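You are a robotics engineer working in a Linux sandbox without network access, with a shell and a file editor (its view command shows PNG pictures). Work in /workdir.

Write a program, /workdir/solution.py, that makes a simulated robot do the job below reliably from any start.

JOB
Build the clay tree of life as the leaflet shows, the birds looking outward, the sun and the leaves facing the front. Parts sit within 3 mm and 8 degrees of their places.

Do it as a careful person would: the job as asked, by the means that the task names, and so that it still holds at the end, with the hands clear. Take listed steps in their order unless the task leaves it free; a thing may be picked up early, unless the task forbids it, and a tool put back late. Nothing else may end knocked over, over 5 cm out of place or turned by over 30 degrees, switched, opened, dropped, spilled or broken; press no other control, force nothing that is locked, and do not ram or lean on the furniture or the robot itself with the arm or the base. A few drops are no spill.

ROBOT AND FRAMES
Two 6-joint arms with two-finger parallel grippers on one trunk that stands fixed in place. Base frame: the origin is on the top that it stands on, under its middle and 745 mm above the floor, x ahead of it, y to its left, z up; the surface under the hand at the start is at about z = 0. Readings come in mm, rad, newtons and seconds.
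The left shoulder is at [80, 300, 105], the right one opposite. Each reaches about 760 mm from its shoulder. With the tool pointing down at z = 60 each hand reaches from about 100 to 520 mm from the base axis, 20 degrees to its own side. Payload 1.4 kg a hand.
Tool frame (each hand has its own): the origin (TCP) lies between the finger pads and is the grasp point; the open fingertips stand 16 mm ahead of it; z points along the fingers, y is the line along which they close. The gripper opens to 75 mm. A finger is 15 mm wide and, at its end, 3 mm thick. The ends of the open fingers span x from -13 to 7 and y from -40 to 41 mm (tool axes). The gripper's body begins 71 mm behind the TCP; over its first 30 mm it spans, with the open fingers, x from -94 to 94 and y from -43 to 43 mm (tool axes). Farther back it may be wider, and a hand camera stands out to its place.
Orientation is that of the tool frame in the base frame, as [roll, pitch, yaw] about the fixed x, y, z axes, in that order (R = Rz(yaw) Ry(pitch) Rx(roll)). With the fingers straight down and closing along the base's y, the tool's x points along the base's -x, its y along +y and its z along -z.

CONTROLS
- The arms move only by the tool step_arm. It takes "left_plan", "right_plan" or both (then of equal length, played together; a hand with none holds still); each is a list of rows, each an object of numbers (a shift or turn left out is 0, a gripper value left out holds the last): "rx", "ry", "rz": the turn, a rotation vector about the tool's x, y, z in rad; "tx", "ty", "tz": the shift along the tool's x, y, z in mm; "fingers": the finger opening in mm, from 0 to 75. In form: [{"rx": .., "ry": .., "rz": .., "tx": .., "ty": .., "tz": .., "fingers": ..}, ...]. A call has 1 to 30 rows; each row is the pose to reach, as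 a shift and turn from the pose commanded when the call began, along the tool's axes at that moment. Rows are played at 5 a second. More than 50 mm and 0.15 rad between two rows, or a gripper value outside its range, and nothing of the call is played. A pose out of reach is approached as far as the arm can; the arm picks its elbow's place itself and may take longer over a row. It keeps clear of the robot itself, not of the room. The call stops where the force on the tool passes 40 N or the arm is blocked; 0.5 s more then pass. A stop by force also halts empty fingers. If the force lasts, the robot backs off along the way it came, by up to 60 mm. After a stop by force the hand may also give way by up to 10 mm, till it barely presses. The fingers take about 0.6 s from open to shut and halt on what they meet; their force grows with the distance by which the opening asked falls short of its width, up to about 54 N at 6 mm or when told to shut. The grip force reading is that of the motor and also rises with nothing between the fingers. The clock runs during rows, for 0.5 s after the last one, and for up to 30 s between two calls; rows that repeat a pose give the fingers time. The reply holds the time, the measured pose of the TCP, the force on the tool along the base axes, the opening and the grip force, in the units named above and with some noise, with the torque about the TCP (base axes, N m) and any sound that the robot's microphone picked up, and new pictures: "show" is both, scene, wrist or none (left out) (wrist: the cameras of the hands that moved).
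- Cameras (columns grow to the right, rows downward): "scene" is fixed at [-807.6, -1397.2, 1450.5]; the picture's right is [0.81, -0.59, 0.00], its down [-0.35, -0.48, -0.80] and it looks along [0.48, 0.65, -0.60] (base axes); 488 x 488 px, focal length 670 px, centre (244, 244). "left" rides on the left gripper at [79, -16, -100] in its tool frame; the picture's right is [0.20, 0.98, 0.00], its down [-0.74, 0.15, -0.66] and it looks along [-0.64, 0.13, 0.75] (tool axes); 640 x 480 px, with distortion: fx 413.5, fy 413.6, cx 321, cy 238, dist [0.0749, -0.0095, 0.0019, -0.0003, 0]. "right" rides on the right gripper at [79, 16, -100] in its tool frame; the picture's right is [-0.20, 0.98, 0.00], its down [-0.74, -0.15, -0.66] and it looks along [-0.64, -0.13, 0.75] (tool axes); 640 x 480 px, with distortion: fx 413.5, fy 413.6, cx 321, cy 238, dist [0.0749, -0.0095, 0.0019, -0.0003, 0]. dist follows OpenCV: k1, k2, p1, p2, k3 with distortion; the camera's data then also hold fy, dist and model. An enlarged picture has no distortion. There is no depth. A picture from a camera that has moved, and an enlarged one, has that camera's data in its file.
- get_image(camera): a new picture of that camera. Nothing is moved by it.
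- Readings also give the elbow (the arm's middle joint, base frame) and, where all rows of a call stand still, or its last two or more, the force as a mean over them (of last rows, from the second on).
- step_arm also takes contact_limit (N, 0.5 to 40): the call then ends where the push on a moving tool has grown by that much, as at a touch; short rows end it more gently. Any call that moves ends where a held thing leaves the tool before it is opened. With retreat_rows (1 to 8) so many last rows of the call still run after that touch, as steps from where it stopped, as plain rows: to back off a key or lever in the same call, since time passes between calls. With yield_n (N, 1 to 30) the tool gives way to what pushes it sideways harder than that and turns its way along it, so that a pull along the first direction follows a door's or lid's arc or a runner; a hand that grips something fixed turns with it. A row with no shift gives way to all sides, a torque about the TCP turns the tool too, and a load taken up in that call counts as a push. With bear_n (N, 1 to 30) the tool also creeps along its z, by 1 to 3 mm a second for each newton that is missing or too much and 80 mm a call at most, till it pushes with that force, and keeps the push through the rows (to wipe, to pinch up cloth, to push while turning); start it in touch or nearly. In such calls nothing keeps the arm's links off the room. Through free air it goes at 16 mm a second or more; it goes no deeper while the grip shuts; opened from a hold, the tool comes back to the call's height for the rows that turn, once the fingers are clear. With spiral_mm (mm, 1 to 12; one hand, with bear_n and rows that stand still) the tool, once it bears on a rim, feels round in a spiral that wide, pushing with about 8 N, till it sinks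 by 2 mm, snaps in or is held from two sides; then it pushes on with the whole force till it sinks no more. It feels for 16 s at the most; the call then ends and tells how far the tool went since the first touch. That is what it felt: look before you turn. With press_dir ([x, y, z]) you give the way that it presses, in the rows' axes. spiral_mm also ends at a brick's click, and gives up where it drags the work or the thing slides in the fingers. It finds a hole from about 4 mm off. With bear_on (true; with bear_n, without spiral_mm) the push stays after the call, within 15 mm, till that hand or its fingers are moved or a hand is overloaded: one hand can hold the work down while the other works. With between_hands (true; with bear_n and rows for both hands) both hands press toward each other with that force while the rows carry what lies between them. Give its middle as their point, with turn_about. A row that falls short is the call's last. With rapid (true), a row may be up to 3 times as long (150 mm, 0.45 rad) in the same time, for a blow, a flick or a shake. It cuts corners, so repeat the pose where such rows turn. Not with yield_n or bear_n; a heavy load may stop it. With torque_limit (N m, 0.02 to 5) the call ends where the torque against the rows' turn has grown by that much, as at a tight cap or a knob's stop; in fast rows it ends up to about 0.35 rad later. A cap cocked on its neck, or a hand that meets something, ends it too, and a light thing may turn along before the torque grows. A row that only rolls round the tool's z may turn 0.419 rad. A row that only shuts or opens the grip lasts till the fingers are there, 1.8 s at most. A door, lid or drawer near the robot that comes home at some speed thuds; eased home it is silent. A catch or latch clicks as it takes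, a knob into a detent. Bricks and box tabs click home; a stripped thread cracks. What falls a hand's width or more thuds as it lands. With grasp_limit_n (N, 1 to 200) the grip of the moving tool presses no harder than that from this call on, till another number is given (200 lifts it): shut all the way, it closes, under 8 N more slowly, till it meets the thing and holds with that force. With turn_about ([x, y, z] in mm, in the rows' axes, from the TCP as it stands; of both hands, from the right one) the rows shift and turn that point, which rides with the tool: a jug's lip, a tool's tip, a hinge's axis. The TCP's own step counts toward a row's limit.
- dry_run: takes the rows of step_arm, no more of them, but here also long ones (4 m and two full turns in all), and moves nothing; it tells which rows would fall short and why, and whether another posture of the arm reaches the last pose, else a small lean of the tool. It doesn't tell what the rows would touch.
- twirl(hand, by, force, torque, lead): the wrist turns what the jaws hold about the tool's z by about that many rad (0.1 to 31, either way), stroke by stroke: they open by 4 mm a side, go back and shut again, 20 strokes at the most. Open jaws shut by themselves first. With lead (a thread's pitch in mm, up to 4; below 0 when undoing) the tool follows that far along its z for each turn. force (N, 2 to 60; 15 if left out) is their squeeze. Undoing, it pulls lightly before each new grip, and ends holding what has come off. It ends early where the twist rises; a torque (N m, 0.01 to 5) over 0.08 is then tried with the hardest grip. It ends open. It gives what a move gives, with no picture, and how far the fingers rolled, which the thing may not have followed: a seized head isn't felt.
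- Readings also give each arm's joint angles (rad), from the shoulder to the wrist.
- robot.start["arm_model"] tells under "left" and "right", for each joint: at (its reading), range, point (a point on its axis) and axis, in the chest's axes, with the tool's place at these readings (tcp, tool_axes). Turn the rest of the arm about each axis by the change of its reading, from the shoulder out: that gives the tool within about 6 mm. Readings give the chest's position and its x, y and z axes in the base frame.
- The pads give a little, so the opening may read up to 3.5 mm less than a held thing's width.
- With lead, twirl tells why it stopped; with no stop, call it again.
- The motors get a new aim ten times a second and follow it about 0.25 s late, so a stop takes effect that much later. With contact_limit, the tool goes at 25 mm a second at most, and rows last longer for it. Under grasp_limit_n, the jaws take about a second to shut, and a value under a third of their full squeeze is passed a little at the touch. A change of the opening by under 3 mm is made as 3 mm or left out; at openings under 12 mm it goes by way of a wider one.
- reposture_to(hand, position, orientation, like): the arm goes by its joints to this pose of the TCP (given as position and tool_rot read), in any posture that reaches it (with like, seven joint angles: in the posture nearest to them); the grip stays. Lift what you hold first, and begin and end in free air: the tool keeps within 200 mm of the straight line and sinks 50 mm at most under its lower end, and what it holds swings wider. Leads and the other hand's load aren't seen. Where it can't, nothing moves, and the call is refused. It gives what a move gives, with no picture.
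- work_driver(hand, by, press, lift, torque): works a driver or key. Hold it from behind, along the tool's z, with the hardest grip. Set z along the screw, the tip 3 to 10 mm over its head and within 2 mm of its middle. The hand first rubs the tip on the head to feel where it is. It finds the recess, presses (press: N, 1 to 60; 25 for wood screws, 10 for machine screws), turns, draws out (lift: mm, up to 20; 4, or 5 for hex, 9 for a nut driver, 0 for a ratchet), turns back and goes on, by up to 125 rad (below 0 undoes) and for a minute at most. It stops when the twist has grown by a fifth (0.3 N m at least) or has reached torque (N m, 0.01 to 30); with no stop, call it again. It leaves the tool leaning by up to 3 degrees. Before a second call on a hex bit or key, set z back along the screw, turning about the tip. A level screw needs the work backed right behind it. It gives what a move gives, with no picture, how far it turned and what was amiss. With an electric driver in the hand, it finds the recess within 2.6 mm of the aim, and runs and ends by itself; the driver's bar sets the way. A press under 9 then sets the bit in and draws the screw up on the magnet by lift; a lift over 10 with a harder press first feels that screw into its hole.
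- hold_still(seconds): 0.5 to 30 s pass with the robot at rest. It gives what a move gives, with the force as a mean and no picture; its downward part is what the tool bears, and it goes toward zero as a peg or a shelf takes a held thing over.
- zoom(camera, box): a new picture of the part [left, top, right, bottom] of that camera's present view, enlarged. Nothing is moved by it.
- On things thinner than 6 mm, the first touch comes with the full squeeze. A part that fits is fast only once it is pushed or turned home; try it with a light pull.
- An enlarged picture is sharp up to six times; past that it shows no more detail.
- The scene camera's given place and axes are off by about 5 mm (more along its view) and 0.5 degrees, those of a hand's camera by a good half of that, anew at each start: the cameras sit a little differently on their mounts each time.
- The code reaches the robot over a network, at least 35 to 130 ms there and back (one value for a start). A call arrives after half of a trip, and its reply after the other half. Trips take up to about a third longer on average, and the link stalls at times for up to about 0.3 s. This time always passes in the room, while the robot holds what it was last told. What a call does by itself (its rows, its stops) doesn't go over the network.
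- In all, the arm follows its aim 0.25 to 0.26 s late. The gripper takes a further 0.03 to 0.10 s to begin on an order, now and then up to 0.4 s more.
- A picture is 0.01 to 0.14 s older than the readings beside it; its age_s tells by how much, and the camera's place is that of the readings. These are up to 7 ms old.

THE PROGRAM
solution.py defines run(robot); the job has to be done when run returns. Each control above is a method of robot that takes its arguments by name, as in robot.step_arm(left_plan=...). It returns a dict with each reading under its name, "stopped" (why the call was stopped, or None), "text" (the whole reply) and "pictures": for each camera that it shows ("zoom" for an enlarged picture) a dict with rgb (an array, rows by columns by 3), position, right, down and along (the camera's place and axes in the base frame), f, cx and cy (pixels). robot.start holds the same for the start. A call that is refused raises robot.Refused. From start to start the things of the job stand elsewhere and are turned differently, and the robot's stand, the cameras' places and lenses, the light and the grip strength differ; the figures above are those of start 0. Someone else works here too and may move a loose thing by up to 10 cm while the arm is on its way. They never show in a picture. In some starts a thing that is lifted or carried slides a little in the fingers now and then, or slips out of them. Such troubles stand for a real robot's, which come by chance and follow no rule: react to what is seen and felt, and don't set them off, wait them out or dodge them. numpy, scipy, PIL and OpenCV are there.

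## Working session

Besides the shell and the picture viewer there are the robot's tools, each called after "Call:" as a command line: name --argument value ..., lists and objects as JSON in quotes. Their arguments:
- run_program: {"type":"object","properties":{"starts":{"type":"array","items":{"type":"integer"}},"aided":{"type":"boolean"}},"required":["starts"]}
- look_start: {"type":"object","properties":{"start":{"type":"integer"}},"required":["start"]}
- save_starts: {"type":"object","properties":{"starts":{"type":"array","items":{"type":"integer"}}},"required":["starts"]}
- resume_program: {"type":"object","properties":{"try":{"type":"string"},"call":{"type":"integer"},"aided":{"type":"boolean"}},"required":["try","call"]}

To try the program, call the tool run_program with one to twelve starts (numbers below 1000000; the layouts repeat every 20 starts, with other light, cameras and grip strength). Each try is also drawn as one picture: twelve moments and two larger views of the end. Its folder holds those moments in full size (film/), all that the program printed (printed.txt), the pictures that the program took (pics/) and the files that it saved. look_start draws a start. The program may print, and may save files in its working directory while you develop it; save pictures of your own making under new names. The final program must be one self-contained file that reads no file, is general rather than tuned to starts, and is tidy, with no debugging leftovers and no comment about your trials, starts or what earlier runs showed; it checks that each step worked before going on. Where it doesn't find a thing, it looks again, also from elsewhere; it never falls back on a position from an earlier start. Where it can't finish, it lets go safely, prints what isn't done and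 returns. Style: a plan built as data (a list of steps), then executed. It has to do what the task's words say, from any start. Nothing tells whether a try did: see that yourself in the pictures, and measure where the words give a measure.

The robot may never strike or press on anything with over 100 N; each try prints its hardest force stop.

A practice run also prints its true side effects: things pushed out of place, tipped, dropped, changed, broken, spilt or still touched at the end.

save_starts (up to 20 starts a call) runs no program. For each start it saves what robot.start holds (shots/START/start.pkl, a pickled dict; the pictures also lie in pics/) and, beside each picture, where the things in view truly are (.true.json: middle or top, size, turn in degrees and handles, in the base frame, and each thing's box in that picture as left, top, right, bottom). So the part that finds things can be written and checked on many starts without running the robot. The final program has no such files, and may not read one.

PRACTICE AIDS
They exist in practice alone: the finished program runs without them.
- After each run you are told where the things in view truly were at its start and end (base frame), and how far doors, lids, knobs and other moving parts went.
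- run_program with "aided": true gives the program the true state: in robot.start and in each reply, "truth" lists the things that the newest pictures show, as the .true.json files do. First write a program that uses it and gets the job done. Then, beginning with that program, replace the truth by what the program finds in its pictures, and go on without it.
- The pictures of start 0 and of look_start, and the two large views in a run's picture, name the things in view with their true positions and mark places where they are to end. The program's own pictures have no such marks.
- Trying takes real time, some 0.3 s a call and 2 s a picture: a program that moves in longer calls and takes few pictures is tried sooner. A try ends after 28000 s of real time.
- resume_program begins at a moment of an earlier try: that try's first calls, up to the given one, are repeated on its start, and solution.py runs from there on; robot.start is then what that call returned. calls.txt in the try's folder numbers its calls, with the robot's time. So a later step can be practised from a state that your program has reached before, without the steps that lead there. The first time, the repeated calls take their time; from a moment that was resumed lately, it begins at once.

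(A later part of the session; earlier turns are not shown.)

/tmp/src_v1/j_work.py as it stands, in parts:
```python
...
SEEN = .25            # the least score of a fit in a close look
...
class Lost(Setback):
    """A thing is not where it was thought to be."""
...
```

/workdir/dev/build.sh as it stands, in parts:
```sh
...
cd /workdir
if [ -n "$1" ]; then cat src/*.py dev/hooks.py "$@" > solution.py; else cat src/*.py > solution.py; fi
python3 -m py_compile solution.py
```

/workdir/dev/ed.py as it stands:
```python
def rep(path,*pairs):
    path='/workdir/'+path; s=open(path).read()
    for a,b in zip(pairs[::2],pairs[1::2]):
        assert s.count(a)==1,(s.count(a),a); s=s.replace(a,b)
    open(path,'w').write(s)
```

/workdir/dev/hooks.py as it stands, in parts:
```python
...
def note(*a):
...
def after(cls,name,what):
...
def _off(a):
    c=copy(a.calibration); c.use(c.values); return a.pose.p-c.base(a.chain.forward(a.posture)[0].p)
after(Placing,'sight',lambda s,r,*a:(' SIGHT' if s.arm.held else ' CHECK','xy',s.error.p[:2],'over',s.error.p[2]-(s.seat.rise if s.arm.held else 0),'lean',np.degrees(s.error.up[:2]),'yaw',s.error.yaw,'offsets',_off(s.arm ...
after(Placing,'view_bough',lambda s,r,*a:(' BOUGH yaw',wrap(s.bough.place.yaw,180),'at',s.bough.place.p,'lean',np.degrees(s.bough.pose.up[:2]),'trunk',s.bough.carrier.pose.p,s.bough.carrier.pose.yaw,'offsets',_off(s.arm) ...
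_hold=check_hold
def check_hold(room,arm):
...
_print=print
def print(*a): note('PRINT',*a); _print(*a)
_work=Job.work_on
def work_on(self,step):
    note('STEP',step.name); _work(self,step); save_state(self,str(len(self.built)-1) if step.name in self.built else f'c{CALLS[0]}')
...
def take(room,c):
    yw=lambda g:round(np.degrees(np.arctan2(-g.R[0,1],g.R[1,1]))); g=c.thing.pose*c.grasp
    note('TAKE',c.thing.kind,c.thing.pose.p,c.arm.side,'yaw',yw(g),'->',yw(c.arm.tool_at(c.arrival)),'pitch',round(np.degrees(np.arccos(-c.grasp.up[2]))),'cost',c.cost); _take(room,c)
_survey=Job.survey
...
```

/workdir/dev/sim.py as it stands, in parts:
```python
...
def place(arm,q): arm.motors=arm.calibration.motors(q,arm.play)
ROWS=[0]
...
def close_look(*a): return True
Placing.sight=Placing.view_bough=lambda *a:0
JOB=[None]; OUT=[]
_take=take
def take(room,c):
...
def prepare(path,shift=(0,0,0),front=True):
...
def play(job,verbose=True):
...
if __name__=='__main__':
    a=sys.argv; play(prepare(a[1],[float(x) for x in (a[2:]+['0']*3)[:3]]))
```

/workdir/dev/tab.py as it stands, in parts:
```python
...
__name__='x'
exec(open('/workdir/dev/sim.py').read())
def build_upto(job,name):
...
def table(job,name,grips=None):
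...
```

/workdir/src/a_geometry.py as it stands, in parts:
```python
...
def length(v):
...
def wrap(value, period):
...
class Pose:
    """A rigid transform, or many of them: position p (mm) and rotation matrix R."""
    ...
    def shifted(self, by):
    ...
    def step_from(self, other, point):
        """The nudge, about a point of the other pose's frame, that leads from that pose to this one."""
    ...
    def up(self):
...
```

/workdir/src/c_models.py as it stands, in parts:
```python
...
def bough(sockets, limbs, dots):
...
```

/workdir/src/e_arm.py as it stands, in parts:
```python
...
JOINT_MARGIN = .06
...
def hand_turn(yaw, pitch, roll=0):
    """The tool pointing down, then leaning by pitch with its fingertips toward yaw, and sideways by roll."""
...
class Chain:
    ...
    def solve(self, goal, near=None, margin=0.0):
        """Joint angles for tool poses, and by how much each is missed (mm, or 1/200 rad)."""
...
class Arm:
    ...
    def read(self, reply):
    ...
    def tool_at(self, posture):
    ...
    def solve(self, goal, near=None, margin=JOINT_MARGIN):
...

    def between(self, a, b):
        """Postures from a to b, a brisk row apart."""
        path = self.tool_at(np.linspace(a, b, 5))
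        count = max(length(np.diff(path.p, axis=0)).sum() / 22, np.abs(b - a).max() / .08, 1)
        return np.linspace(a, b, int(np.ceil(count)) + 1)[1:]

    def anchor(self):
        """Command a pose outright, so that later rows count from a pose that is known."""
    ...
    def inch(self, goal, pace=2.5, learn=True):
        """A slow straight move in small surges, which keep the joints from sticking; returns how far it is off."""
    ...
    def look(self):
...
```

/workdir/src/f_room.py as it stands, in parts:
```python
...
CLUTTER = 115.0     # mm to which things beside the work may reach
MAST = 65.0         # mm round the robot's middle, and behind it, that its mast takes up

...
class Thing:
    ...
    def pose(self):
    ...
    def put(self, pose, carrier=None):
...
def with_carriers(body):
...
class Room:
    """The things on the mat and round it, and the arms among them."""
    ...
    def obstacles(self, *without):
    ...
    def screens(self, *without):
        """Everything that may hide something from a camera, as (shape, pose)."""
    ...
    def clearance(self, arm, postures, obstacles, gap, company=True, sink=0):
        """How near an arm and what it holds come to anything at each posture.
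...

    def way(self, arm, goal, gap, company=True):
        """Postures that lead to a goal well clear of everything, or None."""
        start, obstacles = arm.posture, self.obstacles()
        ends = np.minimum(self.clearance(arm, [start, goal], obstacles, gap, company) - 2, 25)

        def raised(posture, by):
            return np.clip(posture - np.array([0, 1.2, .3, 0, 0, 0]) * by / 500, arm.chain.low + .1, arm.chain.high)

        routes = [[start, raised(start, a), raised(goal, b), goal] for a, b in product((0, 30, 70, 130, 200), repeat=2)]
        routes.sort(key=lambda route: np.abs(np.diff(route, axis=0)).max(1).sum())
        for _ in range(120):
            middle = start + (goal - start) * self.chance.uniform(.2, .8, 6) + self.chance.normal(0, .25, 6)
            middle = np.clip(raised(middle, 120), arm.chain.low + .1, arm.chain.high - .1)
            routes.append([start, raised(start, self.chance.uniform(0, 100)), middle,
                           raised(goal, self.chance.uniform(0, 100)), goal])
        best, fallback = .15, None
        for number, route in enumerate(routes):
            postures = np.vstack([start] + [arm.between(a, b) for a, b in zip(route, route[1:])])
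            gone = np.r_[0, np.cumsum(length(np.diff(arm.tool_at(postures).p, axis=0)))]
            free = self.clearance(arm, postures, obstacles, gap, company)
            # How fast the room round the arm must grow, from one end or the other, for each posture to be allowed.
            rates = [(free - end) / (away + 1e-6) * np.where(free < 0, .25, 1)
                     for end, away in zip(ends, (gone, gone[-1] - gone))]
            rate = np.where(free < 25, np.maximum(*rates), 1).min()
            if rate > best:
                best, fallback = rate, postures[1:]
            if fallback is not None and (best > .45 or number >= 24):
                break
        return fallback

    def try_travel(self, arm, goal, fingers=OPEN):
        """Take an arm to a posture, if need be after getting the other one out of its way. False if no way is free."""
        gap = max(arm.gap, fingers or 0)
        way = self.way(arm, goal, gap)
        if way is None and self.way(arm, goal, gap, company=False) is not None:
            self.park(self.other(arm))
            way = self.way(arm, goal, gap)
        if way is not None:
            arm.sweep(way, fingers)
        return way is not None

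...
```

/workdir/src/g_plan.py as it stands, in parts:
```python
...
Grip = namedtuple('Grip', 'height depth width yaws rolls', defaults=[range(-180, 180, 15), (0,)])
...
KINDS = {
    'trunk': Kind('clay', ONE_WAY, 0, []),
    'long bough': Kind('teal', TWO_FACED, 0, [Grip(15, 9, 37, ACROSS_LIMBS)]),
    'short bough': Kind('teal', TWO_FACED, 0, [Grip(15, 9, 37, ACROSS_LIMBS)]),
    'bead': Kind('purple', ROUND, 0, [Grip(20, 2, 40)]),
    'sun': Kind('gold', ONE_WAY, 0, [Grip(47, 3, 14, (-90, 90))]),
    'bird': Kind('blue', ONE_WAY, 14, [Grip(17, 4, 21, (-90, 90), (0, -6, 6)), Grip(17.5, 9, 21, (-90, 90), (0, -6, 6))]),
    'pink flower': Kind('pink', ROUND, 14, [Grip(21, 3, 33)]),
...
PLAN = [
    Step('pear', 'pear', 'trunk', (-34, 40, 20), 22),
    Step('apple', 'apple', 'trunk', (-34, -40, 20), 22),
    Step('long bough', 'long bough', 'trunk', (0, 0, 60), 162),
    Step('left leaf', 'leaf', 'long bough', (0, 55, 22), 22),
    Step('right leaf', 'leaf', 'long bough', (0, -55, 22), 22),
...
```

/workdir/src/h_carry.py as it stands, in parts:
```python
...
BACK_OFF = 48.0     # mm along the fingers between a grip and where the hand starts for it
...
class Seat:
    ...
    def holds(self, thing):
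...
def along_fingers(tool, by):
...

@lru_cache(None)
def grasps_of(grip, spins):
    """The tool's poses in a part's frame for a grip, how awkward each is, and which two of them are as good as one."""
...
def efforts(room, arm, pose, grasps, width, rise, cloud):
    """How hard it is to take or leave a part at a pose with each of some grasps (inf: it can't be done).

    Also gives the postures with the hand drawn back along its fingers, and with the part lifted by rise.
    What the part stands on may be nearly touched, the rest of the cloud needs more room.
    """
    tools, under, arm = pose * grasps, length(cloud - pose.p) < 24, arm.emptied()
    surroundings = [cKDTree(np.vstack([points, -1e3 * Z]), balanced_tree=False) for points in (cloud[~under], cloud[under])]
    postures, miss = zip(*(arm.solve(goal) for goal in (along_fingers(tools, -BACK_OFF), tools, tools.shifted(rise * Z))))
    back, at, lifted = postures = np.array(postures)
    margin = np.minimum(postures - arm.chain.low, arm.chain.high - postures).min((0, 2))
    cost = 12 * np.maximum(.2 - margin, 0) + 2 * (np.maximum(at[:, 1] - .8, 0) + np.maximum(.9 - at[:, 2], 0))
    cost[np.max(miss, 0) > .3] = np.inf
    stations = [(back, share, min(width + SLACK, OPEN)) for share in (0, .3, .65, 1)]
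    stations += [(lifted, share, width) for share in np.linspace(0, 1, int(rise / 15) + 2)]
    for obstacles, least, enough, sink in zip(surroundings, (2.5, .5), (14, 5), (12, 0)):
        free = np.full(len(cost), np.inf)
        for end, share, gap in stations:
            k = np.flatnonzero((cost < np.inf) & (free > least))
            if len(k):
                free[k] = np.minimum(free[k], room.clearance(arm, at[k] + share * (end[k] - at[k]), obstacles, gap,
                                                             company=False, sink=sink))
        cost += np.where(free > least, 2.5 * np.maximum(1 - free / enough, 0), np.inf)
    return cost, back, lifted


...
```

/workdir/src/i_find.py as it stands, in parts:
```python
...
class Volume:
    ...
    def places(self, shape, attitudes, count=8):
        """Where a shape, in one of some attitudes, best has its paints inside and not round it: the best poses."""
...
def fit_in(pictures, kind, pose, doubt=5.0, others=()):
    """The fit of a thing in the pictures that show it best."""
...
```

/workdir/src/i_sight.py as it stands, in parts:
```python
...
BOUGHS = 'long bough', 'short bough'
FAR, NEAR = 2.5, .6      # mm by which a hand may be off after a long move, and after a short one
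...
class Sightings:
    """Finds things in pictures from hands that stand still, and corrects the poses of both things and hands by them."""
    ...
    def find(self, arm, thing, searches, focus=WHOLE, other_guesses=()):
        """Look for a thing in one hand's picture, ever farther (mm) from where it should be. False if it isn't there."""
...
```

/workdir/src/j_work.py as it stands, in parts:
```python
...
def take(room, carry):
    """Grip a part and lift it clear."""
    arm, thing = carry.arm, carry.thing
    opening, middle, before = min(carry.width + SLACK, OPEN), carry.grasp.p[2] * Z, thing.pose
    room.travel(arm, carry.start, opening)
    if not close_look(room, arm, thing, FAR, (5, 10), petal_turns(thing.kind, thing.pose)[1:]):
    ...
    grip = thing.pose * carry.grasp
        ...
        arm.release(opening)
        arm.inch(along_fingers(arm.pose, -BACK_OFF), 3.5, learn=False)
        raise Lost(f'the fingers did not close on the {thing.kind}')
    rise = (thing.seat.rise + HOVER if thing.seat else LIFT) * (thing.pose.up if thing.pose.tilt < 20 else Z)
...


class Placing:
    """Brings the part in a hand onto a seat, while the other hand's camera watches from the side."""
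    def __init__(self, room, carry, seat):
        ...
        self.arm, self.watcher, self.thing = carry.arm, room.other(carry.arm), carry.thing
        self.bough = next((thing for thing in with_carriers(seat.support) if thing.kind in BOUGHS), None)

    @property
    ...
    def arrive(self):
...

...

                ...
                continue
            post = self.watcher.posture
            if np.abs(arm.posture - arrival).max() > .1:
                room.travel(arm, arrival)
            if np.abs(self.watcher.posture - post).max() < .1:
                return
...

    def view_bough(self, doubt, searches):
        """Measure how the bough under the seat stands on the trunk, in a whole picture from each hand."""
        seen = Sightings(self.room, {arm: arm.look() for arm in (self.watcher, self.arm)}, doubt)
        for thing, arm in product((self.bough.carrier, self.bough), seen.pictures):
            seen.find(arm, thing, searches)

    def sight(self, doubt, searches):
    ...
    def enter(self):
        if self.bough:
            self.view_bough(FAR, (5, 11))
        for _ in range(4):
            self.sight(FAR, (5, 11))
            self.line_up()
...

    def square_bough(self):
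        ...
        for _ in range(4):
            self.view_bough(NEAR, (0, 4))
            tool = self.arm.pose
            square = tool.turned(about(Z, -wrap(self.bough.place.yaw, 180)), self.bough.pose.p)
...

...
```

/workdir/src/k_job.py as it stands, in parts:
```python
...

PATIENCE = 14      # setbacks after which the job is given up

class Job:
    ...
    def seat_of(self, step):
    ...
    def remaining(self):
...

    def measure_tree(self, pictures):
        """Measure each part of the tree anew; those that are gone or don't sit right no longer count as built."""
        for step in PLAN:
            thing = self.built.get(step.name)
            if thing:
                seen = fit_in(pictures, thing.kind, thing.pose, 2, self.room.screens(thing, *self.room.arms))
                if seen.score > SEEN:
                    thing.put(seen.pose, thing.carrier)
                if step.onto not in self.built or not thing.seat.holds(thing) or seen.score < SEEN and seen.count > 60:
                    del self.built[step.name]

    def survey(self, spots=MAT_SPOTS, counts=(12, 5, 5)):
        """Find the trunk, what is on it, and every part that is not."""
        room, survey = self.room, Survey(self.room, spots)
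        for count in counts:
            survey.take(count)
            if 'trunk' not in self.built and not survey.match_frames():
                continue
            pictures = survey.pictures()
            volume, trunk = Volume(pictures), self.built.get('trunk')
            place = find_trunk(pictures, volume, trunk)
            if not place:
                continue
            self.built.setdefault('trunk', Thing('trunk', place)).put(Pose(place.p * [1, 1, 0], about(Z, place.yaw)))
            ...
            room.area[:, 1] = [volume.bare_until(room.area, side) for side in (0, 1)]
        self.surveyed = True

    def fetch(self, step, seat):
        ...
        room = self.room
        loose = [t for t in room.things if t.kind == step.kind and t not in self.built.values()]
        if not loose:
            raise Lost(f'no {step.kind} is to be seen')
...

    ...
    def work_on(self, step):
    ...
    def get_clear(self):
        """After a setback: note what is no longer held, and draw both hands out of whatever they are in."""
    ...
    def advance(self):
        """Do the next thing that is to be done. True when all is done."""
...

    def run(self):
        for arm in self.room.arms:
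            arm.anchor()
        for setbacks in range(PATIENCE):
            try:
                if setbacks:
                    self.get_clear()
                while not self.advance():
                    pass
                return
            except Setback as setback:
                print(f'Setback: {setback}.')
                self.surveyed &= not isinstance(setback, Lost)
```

```bash
cd /workdir/dev; cat > /tmp/t6.py <<'E'
exec(open('/workdir/dev/tab.py').read())
job=prepare('016_start20/state_0.pkl'); st=build_upto(job,'left bird'); seat=job.seat_of(st); arm=job.room.arms[0]
print(arm.chain.low,arm.chain.high)
for roll in (0,6,12,-6):
  for pitch in (20,30,40,50,60,70):
    R=hand_turn(90,pitch,roll); g=Pose(17.5*Z-R@[-1,0,6],R); out=[]
    for T in (seat.pose(26)*g,seat.pose(1)*g,along_fingers(seat.pose(1)*g,-48)):
        q,m=arm.solve(T,None,-.5); out.append(q[3])
    print(roll,pitch,np.array(out),q)
E
OMP_NUM_THREADS=1 python3 /tmp/t6.py
```

```text
[-2.58 -1.54  0.03 -1.54  0.03 -2.06] [3.02 2.06 3.05 1.54 3.11 2.06]
0 20 [1.63 1.52 1.74] [ 0.26  0.11  1.2   1.74  1.23 -1.28]
0 30 [1.59 1.48 1.71] [ 0.13  0.07  1.29  1.71  1.05 -1.41]
0 40 [1.57 1.47 1.72] [-0.    0.05  1.38  1.72  0.87 -1.57]
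0 50 [1.58 1.48 1.76] [-0.13  0.07  1.46  1.76  0.71 -1.75]
0 60 [1.63 1.53 1.86] [-0.23  0.12  1.53  1.86  0.56 -1.99]
0 70 [1.77 1.67 2.02] [-0.31  0.21  1.6   2.02  0.46 -2.3 ]
6 20 [1.5  1.4  1.61] [ 0.29 -0.01  1.34  1.61  1.27 -1.22]
6 30 [1.46 1.35 1.58] [ 0.14 -0.06  1.43  1.58  1.07 -1.34]
6 40 [1.42 1.32 1.57] [-0.   -0.07  1.51  1.57  0.88 -1.47]
6 50 [1.41 1.31 1.61] [-0.13 -0.06  1.59  1.61  0.69 -1.64]
6 60 [1.43 1.33 1.7 ] [-0.24 -0.01  1.65  1.7   0.53 -1.86]
6 70 [1.52 1.42 1.87] [-0.33  0.09  1.71  1.87  0.4  -2.17]
12 20 [1.38 1.28 1.48] [ 0.32 -0.13  1.47  1.48  1.31 -1.16]
12 30 [1.33 1.23 1.44] [ 0.17 -0.18  1.56  1.44  1.11 -1.26]
12 40 [1.28 1.18 1.43] [ 0.01 -0.2   1.64  1.43  0.89 -1.37]
12 50 [1.24 1.15 1.45] [-0.13 -0.19  1.71  1.45  0.69 -1.51]
12 60 [1.22 1.12 1.53] [-0.25 -0.15  1.78  1.53  0.51 -1.7 ]
12 70 [1.22 1.12 1.68] [-0.35 -0.05  1.83  1.68  0.36 -1.98]
-6 20 [1.75 1.64 1.88] [ 0.24  0.24  1.05  1.88  1.2  -1.34]
-6 30 [1.72 1.61 1.85] [ 0.12  0.2   1.15  1.85  1.04 -1.48]
-6 40 [1.71 1.61 1.86] [-0.    0.18  1.24  1.86  0.87 -1.65]
-6 50 [1.74 1.64 1.91] [-0.11  0.2   1.32  1.91  0.73 -1.85]
-6 60 [1.82 1.72 2.01] [-0.21  0.24  1.4   2.01  0.6  -2.1 ]
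-6 70 [1.98 1.88 2.04] [-0.28  0.32  1.48  2.04  0.51 -2.4 ]
```

```bash
cd /workdir/dev; cat > /tmp/t6.py <<'E'
exec(open('/workdir/dev/tab.py').read())
job=prepare('016_start20/state_0.pkl')
G=[Grip(17, 4, 21, (-90, 90)),Grip(17.5, 9, 21, (-90, 90)),Grip(29.1, 6, 14, (-135,-120,-105,-90,-75,-60,-45,45,60,75,90,105,120,135))]
table(job,'left bird',G); table(job,'right bird',G[:2])
E
OMP_NUM_THREADS=1 python3 /tmp/t6.py
```

```text
left bird (17, 4, 21)
  give left 
  give right 
  take left [311. 347.] 0 -90:10-25(15:0.0)
  take left [ 226. -225.] 0 -90:25-55(35:0.0)
  take right [ 226. -225.] 0 -90:0-10(0:0.0) 90:0-25(0:0.0)
left bird (17.5, 9, 21)
  give left 
  give right 
  take left [311. 347.] 0 -90:10-25(15:0.0) 90:0-0(0:1.9)
  take left [ 226. -225.] 0 -90:25-55(35:0.0)
  take right [ 226. -225.] 0 -90:0-10(0:0.0) 90:0-25(0:0.0)
left bird (29.1, 6, 14)
  give left 120:30-80(45:0.0) 135:25-80(35:0.0)
  give right -135:50-80(50:0.0) -120:45-65(50:0.0) -105:50-65(50:0.0) -90:50-50(50:1.3)
  take left [311. 347.] 0 -90:5-25(15:0.0) -75:10-40(20:0.0) -60:10-25(20:0.0) -45:0-55(10:0.0) 45:0-60(0:0.0) 60:0-40(0:0.0) 75:0-0(0:0.7) 90:0-0(0:0.5) 105:0-30(0:0.0) 120:0-15(0:0.0)
  take left [ 226. -225.] 0 -135:50-60(55:0.4) -120:55-60(60:1.1) -105:30-60(40:0.0) -90:30-60(35:0.0) -75:30-60(35:0.0) -60:30-60(35:0.0) -45:30-45(35:0.0)
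  take right [ 226. -225.] 0 -90:0-10(0:0.0) -75:0-25(0:0.0) -60:0-35(0:0.0) -45:0-45(0:0.0) 45:0-10(0:0.0) 60:0-45(0:0.0) 75:0-30(0:0.0) 90:0-30(0:0.0) 105:0-30(0:0.0) 120:0-20(0:0.0) 135:0-10(0:0.0)
right bird (17, 4, 21)
  give left -90:30-45(35:0.6)
  give right 90:30-80(40:0.0)
  take left [ 226. -225.] 0 -90:25-55(35:0.0)
  take right [ 226. -225.] 0 -90:0-10(0:0.0) 90:0-25(0:0.0)
right bird (17.5, 9, 21)
  give left -90:35-45(35:0.4)
  give right 90:35-80(40:0.0)
  take left [ 226. -225.] 0 -90:25-55(35:0.0)
  take right [ 226. -225.] 0 -90:0-10(0:0.0) 90:0-25(0:0.0)
```

```bash
cd /workdir/dev; cat > /tmp/t6.py <<'E'
exec(open('/workdir/dev/tab.py').read())
job=prepare('016_start20/state_0.pkl')
G=[Grip(17, d, 21, (-90, 90),(r,)) for d in (4,9) for r in (-12,-6,6,12,18)]
table(job,'left bird',G)
E
OMP_NUM_THREADS=1 python3 /tmp/t6.py | grep -v "left $\|right $"; python3 - <<'E'
import glob
print([f for f in glob.glob('/workdir/runs/007_start17/*')][:10])
E
cat /workdir/dev/show.py | head -20
```

```text
left bird (17, 4, 21)
  give right -90:45-60(45:2.5)
  take left [311. 347.] 0 -90:10-10(10:3.8)
  take left [ 226. -225.] 0 -90:30-55(55:0.4)
  take right [ 226. -225.] 0 -90:0-15(0:1.2) 90:0-25(0:0.7)
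left bird (17, 4, 21)
  give right -90:45-45(45:3.1)
  take left [311. 347.] 0 -90:10-25(15:1.0)
  take left [ 226. -225.] 0 -90:30-55(40:0.0)
  take right [ 226. -225.] 0 -90:0-10(0:0.0) 90:0-25(0:0.0)
left bird (17, 4, 21)
  take left [311. 347.] 0 -90:10-25(15:0.6) 90:0-0(0:2.1)
  take left [ 226. -225.] 0 -90:25-55(40:0.0)
  take right [ 226. -225.] 0 -90:0-10(0:0.0) 90:0-20(0:0.0)
left bird (17, 4, 21)
  give left 90:20-55(50:1.5)
  take left [311. 347.] 0 -90:10-25(15:1.3) 90:0-35(0:2.7)
  take left [ 226. -225.] 0 -90:25-55(50:0.4)
  take right [ 226. -225.] 0 -90:0-5(0:0.8) 90:0-20(10:0.9)
left bird (17, 4, 21)
  give left 90:5-70(60:0.0)
  take left [ 226. -225.] 0 -90:20-55(50:1.1)
  take right [ 226. -225.] 0 -90:0-5(0:1.9) 90:0-25(10:3.0)
left bird (17, 9, 21)
  give right -90:45-60(45:0.0)
  take left [311. 347.] 0 -90:10-10(10:2.4) 90:0-0(0:2.0)
  take left [ 226. -225.] 0 -90:30-55(40:0.0)
  take right [ 226. -225.] 0 -90:0-10(0:0.8) 90:0-25(0:0.0)
left bird (17, 9, 21)
  give right -90:45-45(45:0.4)
  take left [311. 347.] 0 -90:10-20(15:0.7)
  take left [ 226. -225.] 0 -90:30-55(40:0.0)
  take right [ 226. -225.] 0 -90:0-10(0:0.1) 90:0-25(0:0.0)
left bird (17, 9, 21)
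  take left [311. 347.] 0 -90:10-25(15:0.0) 90:0-0(0:1.3)
  take left [ 226. -225.] 0 -90:25-55(35:0.0)
  take right [ 226. -225.] 0 -90:0-10(0:0.0) 90:0-25(0:0.0)
left bird (17, 9, 21)
  give left 90:25-50(40:1.3)
  take left [311. 347.] 0 -90:10-25(15:0.0) 90:0-30(0:1.2)
  take left [ 226. -225.] 0 -90:25-55(30:0.0)
  take right [ 226. -225.] 0 -90:0-5(0:0.0) 90:0-25(15:0.3)
left bird (17, 9, 21)
  give left 90:10-65(30:0.0)
  take left [311. 347.] 0 -90:10-25(15:0.0)
  take left [ 226. -225.] 0 -90:20-55(40:0.0)
  take right [ 226. -225.] 0 -90:0-5(0:0.0) 90:0-25(10:1.2)
['/workdir/runs/007_start17/film', '/workdir/runs/007_start17/calls.txt', '/workdir/runs/007_start17/solution.py', '/workdir/runs/007_start17/printed.txt', '/workdir/runs/007_start17/pics', '/workdir/runs/007_start17/log.pkl', '/workdir/runs/007_start17/film.png']
import sys,pickle,numpy as np,cv2
from PIL import Image
# show.py run cols scale tagprefix...
L=pickle.load(open(f'/workdir/runs/{sys.argv[1]}/log.pkl','rb')); cols=int(sys.argv[2]); sc=float(sys.argv[3]); ims=[]
for t in sys.argv[4:]:
    for i,e in enumerate(L):
        if e['tag']==t or str(i)==t:
            for c,p in e['pictures'].items():
                im=p['rgb']
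                if im.shape[1]!=488: im=im[::-1,::-1]
                im=cv2.resize(np.ascontiguousarray(im),None,fx=sc,fy=sc,interpolation=cv2.INTER_AREA if sc<1 else cv2.INTER_CUBIC)
                cv2.putText(im,f"{i} {e['tag']}",(3,14),0,.5,(255,255,0),1); ims.append(im)
w=max(i.shape[1] for i in ims); h=max(i.shape[0] for i in ims)
M=np.zeros((h*((len(ims)+cols-1)//cols),w*cols,3),np.uint8)
for k,i in enumerate(ims): M[k//cols*h:k//cols*h+i.shape[0],k%cols*w:k%cols*w+i.shape[1]]=i
Image.fromarray(M).save('/tmp/m.png')
```

```bash
cd /workdir/dev; cat > /tmp/e1.py <<'E'
from ed import rep
rep('src/h_carry.py',
"""    postures, miss = zip(*(arm.solve(goal) for goal in (along_fingers(tools, -BACK_OFF), tools, tools.shifted(rise * Z))))
    back, at, lifted = postures = np.array(postures)
    margin = np.minimum(postures - arm.chain.low, arm.chain.high - postures).min((0, 2))
    cost = 12 * np.maximum(.2 - margin, 0) + 2 * (np.maximum(at[:, 1] - .8, 0) + np.maximum(.9 - at[:, 2], 0))
    cost[np.max(miss, 0) > .3] = np.inf
""","""    at, miss = arm.solve(tools)
    lifted, lifted_miss = arm.solve(tools.shifted(rise * Z), at)
    back, back_miss = arm.solve(along_fingers(tools, -BACK_OFF), at)
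    margin = np.minimum([at, lifted] - arm.chain.low, arm.chain.high - [at, lifted]).min((0, 2))
    cost = 12 * np.maximum(.2 - margin, 0) + 2 * (np.maximum(at[:, 1] - .8, 0) + np.maximum(.9 - at[:, 2], 0))
    cost += np.where((np.maximum(miss, lifted_miss) < .3) & (back_miss < 12), back_miss / 10, np.inf)
""",
"""@lru_cache(None)
def grasps_of""","""def draw_back(arm, by=BACK_OFF):
    \"\"\"Move a hand back along its fingers, as nearly so as it reaches.\"\"\"
    arm.inch(arm.tool_at(arm.solve(along_fingers(arm.pose, -by), arm.posture, .03)[0]), 3.5, learn=False)


@lru_cache(None)
def grasps_of""")
rep('src/j_work.py',
"""        arm.inch(along_fingers(arm.pose, -BACK_OFF), 3.5, learn=False)
        raise""","""        draw_back(arm)
        raise""",
"""        arm.inch(along_fingers(arm.pose, -BACK_OFF), 3.5, learn=False)
""","""        draw_back(arm)
""")
rep('src/g_plan.py',"[Grip(17, 4, 21, (-90, 90), (0, -6, 6)), Grip(17.5, 9, 21, (-90, 90), (0, -6, 6))]","[Grip(17, 7, 21, (-90, 90), (0, -4, 4, -8, 8, -12, 12))]")
E
PYTHONPATH=. python3 /tmp/e1.py;  cat > /tmp/t6.py <<'E'
exec(open('/workdir/dev/tab.py').read())
job=prepare('016_start20/state_0.pkl')
table(job,'left leaf',KINDS['leaf'].grips[:1]); table(job,'right leaf',KINDS['leaf'].grips[:1]); table(job,'sun')
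G=[Grip(17, d, 21, (90,),(r,)) for d in (7,) for r in (4,8,12)]
table(job,'left bird',G)
table(job,'right bird',[Grip(17, 7, 21, (90,-90))])
E
OMP_NUM_THREADS=1 python3 /tmp/t6.py | grep -v "left $\|right $"
```

```text
left leaf (25, 8, 8)
  give left -90:20-65(45:0.0) 90:0-0(0:2.0)
  give right 90:30-30(30:3.4)
  take left [ 226. -283.] 1 -90:40-45(40:0.5)
  take right [ 226. -283.] 1 -90:0-25(20:0.0) 90:0-10(5:0.0)
  take left [311. 289.] -2 -90:35-40(35:1.7) 90:0-15(0:0.0)
right leaf (25, 8, 8)
  give left -90:10-30(15:2.0)
  give right 90:20-75(30:0.0)
  take left [ 226. -283.] 1 -90:40-45(40:0.5)
  take right [ 226. -283.] 1 -90:0-25(20:0.0) 90:0-10(5:0.0)
sun (47, 3, 14)
  give left -90:35-65(45:0.0)
  give right 90:40-65(60:0.0)
  take right [ 311. -341.] 0 -90:25-45(45:0.0) 90:0-10(0:0.0)
left bird (17, 7, 21)
  take left [311. 347.] 0 90:0-0(0:1.9)
  take right [ 226. -225.] 0 90:0-25(10:0.0)
left bird (17, 7, 21)
  take left [311. 347.] 0 90:0-0(0:1.2)
  take right [ 226. -225.] 0 90:0-25(10:0.0)
left bird (17, 7, 21)
  give left 90:20-55(45:0.0)
  take left [311. 347.] 0 90:0-35(0:0.4)
  take right [ 226. -225.] 0 90:0-25(10:0.0)
right bird (17, 7, 21)
  give left -90:30-45(35:0.0)
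  give right 90:30-80(80:0.0)
  take left [ 226. -225.] 0 -90:25-55(50:0.0)
  take right [ 226. -225.] 0 90:0-25(10:0.0) -90:0-15(0:0.0)
```

```bash
cd /workdir/dev; cat > /tmp/e1.py <<'E'
from ed import rep
rep('src/g_plan.py',"(0, -4, 4, -8, 8, -12, 12))]","(0, -6, 6, -12, 12))]")
rep('src/j_work.py',
"""        self.bough = next((thing for thing in with_carriers(seat.support) if thing.kind in BOUGHS), None)
""","""        self.tree = [thing for thing in with_carriers(seat.support)[::-1] if thing.kind in ('trunk', *BOUGHS)]
        self.bough = self.tree[1] if len(self.tree) > 1 else None
""",
"""            post = self.watcher.posture
            if np.abs(arm.posture - arrival).max() > .1:
""","""            post = self.watcher.posture
            if np.abs(arm.posture - arrival).max() > .1:
                self.view_tree([self.watcher], FAR, (5, 11))
""",
'''    def view_bough(self, doubt, searches):
        """Measure how the bough under the seat stands on the trunk, in a whole picture from each hand."""
        seen = Sightings(self.room, {arm: arm.look() for arm in (self.watcher, self.arm)}, doubt)
        for thing, arm in product((self.bough.carrier, self.bough), seen.pictures):
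            seen.find(arm, thing, searches)
''','''    def view_tree(self, eyes, doubt, searches):
        """Measure the trunk, and the bough under the seat, in whole pictures from some hands."""
        if self.tree:
            seen = Sightings(self.room, {eye: eye.look() for eye in eyes}, doubt)
            if not any([seen.find(eye, thing, searches) for thing in self.tree for eye in eyes]):
                raise Lost('the trunk is not where it was')
''',
"""        if self.bough:
            self.view_bough(FAR, (5, 11))
        for _ in range(4):
""","""        self.view_tree([self.watcher, self.arm], FAR, (5, 11))
        for _ in range(4):
""",
"""            self.view_bough(NEAR, (0, 4))
""","""            self.view_tree([self.watcher, self.arm], NEAR, (0, 4))
""")
s=open('/workdir/src/k_job.py').read()
a=s.index('    def measure_tree'); b=s.index('    def survey')
s=s[:a]+'''    def measure_tree(self, pictures):
        """Measure each part of the tree anew; those that are gone or don't sit right no longer count as built."""
        for step in PLAN:
            thing = self.built.get(step.name)
            if thing:
                seen = fit_in(pictures, thing.kind, thing.pose, 2, self.room.screens(thing, *self.room.arms))
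                if seen.score > SEEN:
                    thing.put(seen.pose, thing.carrier)
                bears = any(self.built.get(later.name) for later in PLAN if later.onto == step.name)
                if not bears and (not thing.seat.holds(thing) or seen.score < SEEN and seen.count > 60):
                    del self.built[step.name]

    def adopt(self):
        """Count as built the next parts, if they are found in their places."""
        for step in self.remaining():
            seat = self.seat_of(step)
            thing = next((t for t in self.loose(step.kind) if not self.in_hand(t) and seat.holds(t)), None)
            if not thing:
                return
            thing.put(thing.pose, seat.support)
            self.built[step.name], thing.seat = thing, seat

'''+s[b:]
a=s.index('    def run(self):')
s=s[:a]+'''    def run(self):
        for arm in self.room.arms:
            arm.anchor()
        setbacks = Counter()
        while sum(setbacks.values()) < PATIENCE and max(setbacks.values(), default=0) < PATIENCE / 2:
            try:
                if setbacks:
                    self.get_clear()
                while not self.advance():
                    pass
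                return
            except Setback as setback:
                print(f'Setback: {setback}.')
                setbacks[len(self.built)] += 1
                self.surveyed &= not isinstance(setback, Lost) and setbacks[len(self.built)] % 2


'''
open('/workdir/src/k_job.py','w').write(s)
rep('src/k_job.py',"""    def measure_tree""","""    def loose(self, kind):
        return [thing for thing in self.room.things if thing.kind == kind and thing not in self.built.values()]

    def in_hand(self, thing):
        return thing.carrier in self.room.arms

    def measure_tree""",
"""        loose = [t for t in room.things if t.kind == step.kind and t not in self.built.values()]
""","""        loose = self.loose(step.kind)
""",
"""        self.surveyed = True
""","""        self.adopt()
        self.surveyed = True
""",
"PATIENCE = 14      # setbacks after which the job is given up","PATIENCE = 12      # setbacks after which the job is given up; half as many at one step")
rep('dev/hooks.py',"""after(Placing,'view_bough',lambda s,r,*a:(' BOUGH yaw',wrap(s.bough.place.yaw,180),'at',s.bough.place.p,'lean',np.degrees(s.bough.pose.up[:2]),'trunk',s.bough.carrier.pose.p,s.bough.carrier.pose.yaw,'offsets',_off(s.arm),_off(s.watcher)))
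""","""after(Placing,'view_tree',lambda s,r,*a:(' TREE',*(('yaw',wrap(s.bough.place.yaw,180),'at',s.bough.place.p,'lean',np.degrees(s.bough.pose.up[:2])) if s.bough else ()),*(('trunk',s.tree[0].pose.p,s.tree[0].pose.yaw) if s.tree else ()),'offsets',_off(s.arm),_off(s.watcher),'chi',_chi()))
_S=[None]; _si=Sightings.__init__
def sinit(s,*a): _S[0]=s; _si(s,*a)
Sightings.__init__=sinit
def _chi():
    out=[]
    for arm,thing,seen,pivot,w in _S[0].found: e=(arm.pose*seen).step_from(thing.pose,pivot); out.append(round(e@w@e))
    return '/'.join(map(str,out))
""","""'gap',s.arm.gap))
after(Placing,'view""","""'gap',s.arm.gap,'chi',_chi()))
after(Placing,'view""",
"""'pitch',round(np.degrees(np.arccos(-c.grasp.up[2]))),""","""'pitch',round(np.degrees(np.arccos(-c.grasp.up[2]))),'roll',round(np.degrees(np.arcsin(c.grasp.R[2,1]))),""",
"""def print(*a): note('PRINT',*a); _print(*a)""","""def print(*a):
    note('PRINT',*a)
    if not str(a[0]).startswith('Setback'): _print(*a)""")
rep('dev/sim.py',"Placing.sight=Placing.view_bough=","Placing.sight=Placing.view_tree=")
E
PYTHONPATH=. python3 /tmp/e1.py; (OMP_NUM_THREADS=1 python3 sim.py 016_start21/state_9.pkl > /tmp/s20.txt 2>&1 &  OMP_NUM_THREADS=1 python3 sim.py 016_start24/state_0.pkl > /tmp/s27.txt 2>&1; wait); tail -n 7 /tmp/s20.txt; cat /tmp/s27.txt
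```

```text
sun           [210. -41.] left  yaw -90 -> -90 pitch 40 cost 2.7 watcher [-193. -171.  110.] angle 102 (14s)
yellow flower [227. 406.] left  yaw 75 -> -75 pitch 30 cost 3.9 watcher [-193. -171.  110.] angle 89 (3s)
yellow flower [ 226. -167.] left  yaw -105 -> -75 pitch 25 cost 3.2 watcher [-231. -115.  110.] angle 77 (10s)
bird          [311. 347.] left  yaw 96 -> -84 pitch 32 cost 5.6 watcher [-206. -230.  164.] angle 95 (5s)
bird          [ 226. -225.] left  yaw -90 -> -90 pitch 35 cost 3.0 watcher [-231. -115.  110.] angle 92 (12s)
candle        [227. 465.] left  yaw 5 -> -63 pitch 40 cost 3.8 watcher [-193. -171.  110.] angle 83 (5s)
candle        [ 226. -341.] right yaw -57 -> 78 pitch 40 cost 3.9 watcher [-193.  171.  110.] angle 94 (6s)
pear          [311. 405.] left  yaw 98 -> -45 pitch 35 cost 6.6 watcher [-141. -214.  113.] angle 81 (4s)
apple         [ 311. -283.] right yaw -72 -> 45 pitch 35 cost 8.2 watcher [-82. 243. 111.] angle 92 (3s)
long bough    [441. 316.] left  yaw -75 -> -75 pitch 45 cost 6.1 watcher [-191. -170.  113.] angle 99 (3s)
leaf          [311. 289.] left  yaw -92 -> -90 pitch 35 cost 3.6 watcher [-191. -170.  113.] angle 100 (2s)
leaf          [ 226. -283.] right yaw 90 -> -90 pitch 5 cost 4.0 watcher [-103.  304.  139.] angle 41 (8s)
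leaf          [ 226. -283.] right yaw -90 -> 90 pitch 25 cost 4.1 watcher [-230.  114.  111.] angle 86 (2s)
pink flower   [226. 347.] left  yaw -75 -> -90 pitch 25 cost 1.8 watcher [-141. -214.  113.] angle 103 (4s)
pink flower   [ 311. -167.] right yaw 105 -> 105 pitch 25 cost 1.7 watcher [-242.   98.  100.] angle 96 (4s)
holder        [226. 289.] left  yaw -75 -> -60 pitch 25 cost 1.3 watcher [-191. -170.  113.] angle 77 (3s)
holder        [ 311. -225.] right yaw 75 -> 75 pitch 25 cost 1.9 watcher [-193.  170.  111.] angle 87 (4s)
bead          [310. 463.] left  yaw 104 -> 0 pitch 35 cost 4.7 watcher [   6. -264.   93.] angle 76 (2s)
short bough   [ 441. -259.] right yaw 50 -> 50 pitch 30 cost 6.1 watcher [-193.  170.  111.] angle 73 (2s)
sun           [ 311. -341.] right yaw 90 -> 90 pitch 5 cost 5.0 (9s)
sun           [210. -41.] left  yaw -90 -> -90 pitch 40 cost 2.7 watcher [-191. -170.  113.] angle 102 (16s)
yellow flower [226. 406.] left  yaw 75 -> -75 pitch 30 cost 3.9 watcher [-191. -170.  113.] angle 89 (4s)
yellow flower [ 226. -167.] right yaw 105 -> 90 pitch 30 cost 3.0 watcher [-230.  114.  111.] angle 89 (3s)
bird          [311. 347.] left  yaw 95 -> -85 pitch 28 cost 5.6
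!! left bird: the left arm finds no free way (10s)
bird          [311. 347.] left  yaw 95 -> -85 pitch 28 cost 5.6
!! left bird: the left arm finds no free way (10s)
```

```bash
cd /workdir/dev; cat > /tmp/t6.py <<'E'
exec(open('/workdir/dev/tab.py').read())
job=prepare('016_start24/state_0.pkl'); room=job.room
build_upto(job,'left bird')
_w=Room.way
def way(self,arm,goal,gap,company=True):
    r=_w(self,arm,goal,gap,company); ob=self.obstacles()
    print(arm.side,'held',bool(arm.held),'company',company,r is not None,'ends',self.clearance(arm,[arm.posture,goal],ob,gap,company),'gap',gap,arm.posture,goal)
    if r is None and not company:
        for q in (arm.posture,goal):
            for by in (10,30,70): print('   raised',by,self.clearance(arm,q-np.array([0,1.2,.3,0,0,0])*by/500,ob,gap,False),arm.tool_at(q-np.array([0,1.2,.3,0,0,0])*by/500).p-arm.tool_at(q).p)
    return r
Room.way=way
try: job.work_on(job.remaining()[0])
except Setback as e: print(e)
print(OUT)
E
OMP_NUM_THREADS=1 python3 /tmp/t6.py
```

```text
left held False company True False ends [92.17 19.3 ] gap 75.1 [-0.24 -0.36  1.55  1.25  1.57  0.01] [0.02 0.21 1.75 1.45 1.98 1.69]
left held False company False True ends [92.17 19.3 ] gap 75.1 [-0.24 -0.36  1.55  1.25  1.57  0.01] [0.02 0.21 1.75 1.45 1.98 1.69]
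right held False company True True ends [92.7  91.92] gap 75.1 [-0.25 -0.35  1.54  1.25  1.57 -0.01] [-0.25 -0.35  1.55  1.25  1.57  0.  ]
left held False company True True ends [92.17 19.3 ] gap 75.1 [-0.24 -0.36  1.55  1.25  1.57  0.01] [0.02 0.21 1.75 1.45 1.98 1.69]
right held False company True True ends [91.89 28.13] gap 75.1 [-0.25 -0.35  1.55  1.25  1.57 -0.  ] [1.02 0.13 1.06 1.3  1.4  0.45]
left held True company True True ends [ 7.47 12.21] gap 21 [-0.04  0.17  1.85  1.35  2.    1.62] [ 0.34 -0.14  1.57  1.37  1.24 -1.12]
['bird          [311. 347.] left  yaw 95 -> -85 pitch 28 cost 5.6 watcher [-203. -231.  168.] angle 92']
```

```bash
cd /workdir/dev; cat > /tmp/e1.py <<'E'
from ed import rep
s=open('/workdir/src/f_room.py').read()
a=s.index('    def way(self'); b=s.index('    def try_travel')
s=s[:a]+'''    def way(self, arm, goal, gap, company=True):
        """Postures that lead to a goal well clear of everything, or None."""
        ends, obstacles = np.array([arm.posture, goal]), self.obstacles()
        tightest, places = self.clearance(arm, ends, obstacles, gap, company) - 2, arm.tool_at(ends).p

        def free(a, b):
            """Near an end there may be as little room as there, and from there on it must grow."""
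            postures = arm.between(a, b, 12)
            need = (tightest + np.where(tightest < 0, max(growth, .6), growth) * cdist(arm.tool_at(postures).p, places)).min(1)
            return all((self.clearance(arm, postures[k::2], obstacles, gap, company) > np.minimum(need[k::2], wide)).all()
                       for k in range(min(len(postures), 2)))

        for wide, growth, tries in ((25, .4, 60), (22, .15, 150), (15, .05, 300)):
            route = self.connect(arm, ends, free, tries)
            if route:
                return np.vstack([arm.between(a, b) for a, b in zip(route, route[1:])])

    def connect(self, arm, ends, free, tries):
        """Grow routes from both ends, mostly upward, till two of them can be joined: the corners of that route."""
        routes = [[ends[0]]], [[ends[1]]]
        if free(*ends):
            return list(ends)
        for k in range(tries):
            own, others = routes[k % 2], routes[1 - k % 2]
            route = own[self.chance.integers(len(own)) if k % 6 > 3 else 0]
            lift, stray = ((30, 70, 130, 200)[k // 2], 0) if k < 8 else self.chance.uniform(0, [120, .3])
            corner = route[-1] + lift * UPWARD + stray * self.chance.normal(0, 1, 6)
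            corner += stray * self.chance.uniform(0, 2, 6) * (others[0][0] - corner)
            corner = np.clip(corner, arm.chain.low + JOINT_MARGIN, arm.chain.high - JOINT_MARGIN)
            if free(route[-1], corner):
                own.append(route + [corner])
                for other in sorted(others, key=lambda other: np.abs(other[-1] - corner).max())[:4]:
                    if free(corner, other[-1]):
                        return (own[-1] + other[::-1])[::1 - 2 * (k % 2)]

'''+s[b:]
s=s.replace('''MAST = 65.0 ''','''UPWARD = np.array([0, -2.4, -.6, 0, 0, 0]) * 1e-3     # rad for each joint that raise a hand by about 1 mm
MAST = 65.0 ''')
open('/workdir/src/f_room.py','w').write(s)
rep('src/e_arm.py','''    def between(self, a, b):
        """Postures from a to b, a brisk row apart."""''','''    def between(self, a, b, spacing=22):
        """Postures from a to b, by default a brisk row apart."""''',
"max(length(np.diff(path.p, axis=0)).sum() / 22, np.abs(b - a).max() / .08, 1)","max(length(np.diff(path.p, axis=0)).sum() / spacing, 275 * np.abs(b - a).max() / spacing, 1)")
rep('dev/sim.py',"JOB=[None]; OUT=[]\n","""JOB=[None]; OUT=[]; WAYS=[]
_c=Room.connect
def connect(s,arm,ends,free,tries):
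    t=time.time(); r=_c(s,arm,ends,free,tries); WAYS.append((tries,len(r) if r else 0,round(time.time()-t,1))); return r
Room.connect=connect
""","a=sys.argv; play(prepare(a[1],[float(x) for x in (a[2:]+['0']*3)[:3]]))","a=sys.argv; play(prepare(a[1],[float(x) for x in (a[2:]+['0']*3)[:3]])); print(sorted(Counter(w[:2] for w in WAYS).items()),sum(w[2] for w in WAYS),ROWS)")
E
PYTHONPATH=. python3 /tmp/e1.py; (OMP_NUM_THREADS=1 python3 sim.py 016_start26/state_0.pkl > /tmp/s20.txt 2>&1 &  OMP_NUM_THREADS=1 python3 sim.py 016_start24/state_0.pkl > /tmp/s27.txt 2>&1; wait); tail -n 8 /tmp/s20.txt; tail -n 6 /tmp/s27.txt; grep -c '!!' /tmp/s20.txt /tmp/s27.txt
```

```text
sun           [240. -42.] left  yaw -90 -> -90 pitch 40 cost 2.8 watcher [-192. -170.  112.] angle 102 (29s)
yellow flower [ 246. -168.] left  yaw -105 -> -75 pitch 25 cost 3.2 watcher [-230. -115.  112.] angle 77 (17s)
yellow flower [246. 406.] left  yaw 75 -> -75 pitch 30 cost 3.9 watcher [-192. -170.  112.] angle 89 (4s)
bird          [ 245. -225.] left  yaw -90 -> -90 pitch 35 cost 3.0 watcher [-230. -115.  112.] angle 92 (27s)
bird          [331. 346.] left  yaw 95 -> -85 pitch 28 cost 5.6 watcher [-204. -231.  166.] angle 92 (6s)
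candle        [246. 462.] left  yaw -1 -> -60 pitch 40 cost 3.7 watcher [-192. -170.  112.] angle 80 (3s)
candle        [ 246. -342.] right yaw -62 -> 90 pitch 40 cost 4.1 watcher [-230.  114.  112.] angle 91 (3s)
[((60, 0), 9), ((60, 2), 20), ((60, 3), 9), ((60, 4), 24), ((60, 5), 13), ((60, 6), 4), ((150, 0), 7), ((150, 4), 1), ((150, 5), 1), ((300, 0), 6), ((300, 7), 1)] 87.8 [1563]
short bough   [ 441. -259.] right yaw 50 -> 50 pitch 30 cost 6.1 watcher [-193.  170.  111.] angle 73 (2s)
sun           [ 311. -341.] right yaw 90 -> 90 pitch 5 cost 5.0 (10s)
sun           [210. -41.] left  yaw -90 -> -90 pitch 40 cost 2.7
!! sun: the left arm cannot be put out of the way (143s)
!! sun: the left arm cannot be put out of the way (100s)
[((60, 0), 18), ((60, 2), 17), ((60, 3), 7), ((60, 4), 11), ((60, 5), 6), ((150, 0), 18), ((300, 0), 18)] 255.20000000000002 [852]
/tmp/s20.txt:0
/tmp/s27.txt:2
```

```bash
cd /workdir/dev; cat > /tmp/t6.py <<'E'
exec(open('/workdir/dev/tab.py').read())
job=prepare('016_start24/state_0.pkl'); room=job.room
build_upto(job,'sun')
_w=Room.way
def way(self,arm,goal,gap,company=True):
    t=time.time(); r=_w(self,arm,goal,gap,company); ob=self.obstacles()
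    print(arm.side,'held',bool(arm.held),'company',company,r is not None,'ends',self.clearance(arm,[arm.posture,goal],ob,gap,company),self.clearance(arm,[arm.posture,goal],ob,gap,False),arm.pose.p,arm.tool_at(goal).p,arm.posture,f'{time.time()-t:.0f}s',flush=True)
    return r
Room.way=way
try:
  for k in range(2): job.work_on(job.remaining()[0])
except Setback as e: print(e)
print(OUT)
E
OMP_NUM_THREADS=1 timeout 200 python3 /tmp/t6.py
```

```text
right held False company True True ends [92.7  35.41] [92.7  35.41] [ 293.74 -364.64  280.98] [ 310.52 -346.73   97.22] [-0.25 -0.35  1.54  1.25  1.57 -0.01] 0s
right held True company True True ends [16.84 12.  ] [16.84 12.  ] [ 310.47 -342.58   77.39] [210.   -42.65  62.9 ] [-0.05 -0.01  1.99  1.18  1.48 -1.62] 1s
left held False company True True ends [ 92.17 -85.98] [92.17 31.87] [297.65 363.49 280.75] [210.    -7.84  85.43] [-0.24 -0.36  1.55  1.25  1.57  0.01] 6s
right held False company True False ends [-75.61 -59.4 ] [30.49 53.56] [209.93 -46.9   98.72] [219.73   1.48 273.32] [ 1.04  0.19  1.67  1.21  1.51 -0.52] 5s
right held False company False True ends [30.49 53.56] [30.49 53.56] [209.93 -46.9   98.72] [219.73   1.48 273.32] [ 1.04  0.19  1.67  1.21  1.51 -0.52] 0s
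left held True company True False ends [-75.61  91.85] [10.97 91.85] [209.96 -38.62  60.6 ] [298.7  365.8  278.63] [ 1.04  0.04  2.11  0.37  1.22 -0.41] 12s
left held True company True False ends [-75.61  91.85] [10.97 91.85] [209.96 -38.62  60.6 ] [247.41 353.11 330.19] [ 1.04  0.04  2.11  0.37  1.22 -0.41] 9s
left held True company True False ends [-75.61  91.85] [10.97 91.85] [209.96 -38.62  60.6 ] [262.28 446.94 277.9 ] [ 1.04  0.04  2.11  0.37  1.22 -0.41] 11s
left held True company True False ends [-75.61  91.85] [10.97 91.85] [209.96 -38.62  60.6 ] [218.37 417.81 329.6 ] [ 1.04  0.04  2.11  0.37  1.22 -0.41] 10s
left held True company True False ends [-75.61  91.85] [10.97 91.85] [209.96 -38.62  60.6 ] [306.45 302.6  278.76] [ 1.04  0.04  2.11  0.37  1.22 -0.41] 9s
left held True company True False ends [-75.61  91.85] [10.97 91.85] [209.96 -38.62  60.6 ] [253.59 302.71 330.29] [ 1.04  0.04  2.11  0.37  1.22 -0.41] 9s
left held True company True False ends [-75.61  63.5 ] [10.97 63.5 ] [209.96 -38.62  60.6 ] [294.82 227.16 278.46] [ 1.04  0.04  2.11  0.37  1.22 -0.41] 9s
left held True company True False ends [-75.61  91.85] [10.97 91.85] [209.96 -38.62  60.6 ] [244.31 242.55 330.05] [ 1.04  0.04  2.11  0.37  1.22 -0.41] 9s
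the left arm cannot be put out of the way
['sun           [ 311. -341.] right yaw 90 -> 90 pitch 5 cost 5.0', 'sun           [210. -41.] left  yaw -90 -> -90 pitch 40 cost 2.7']
```

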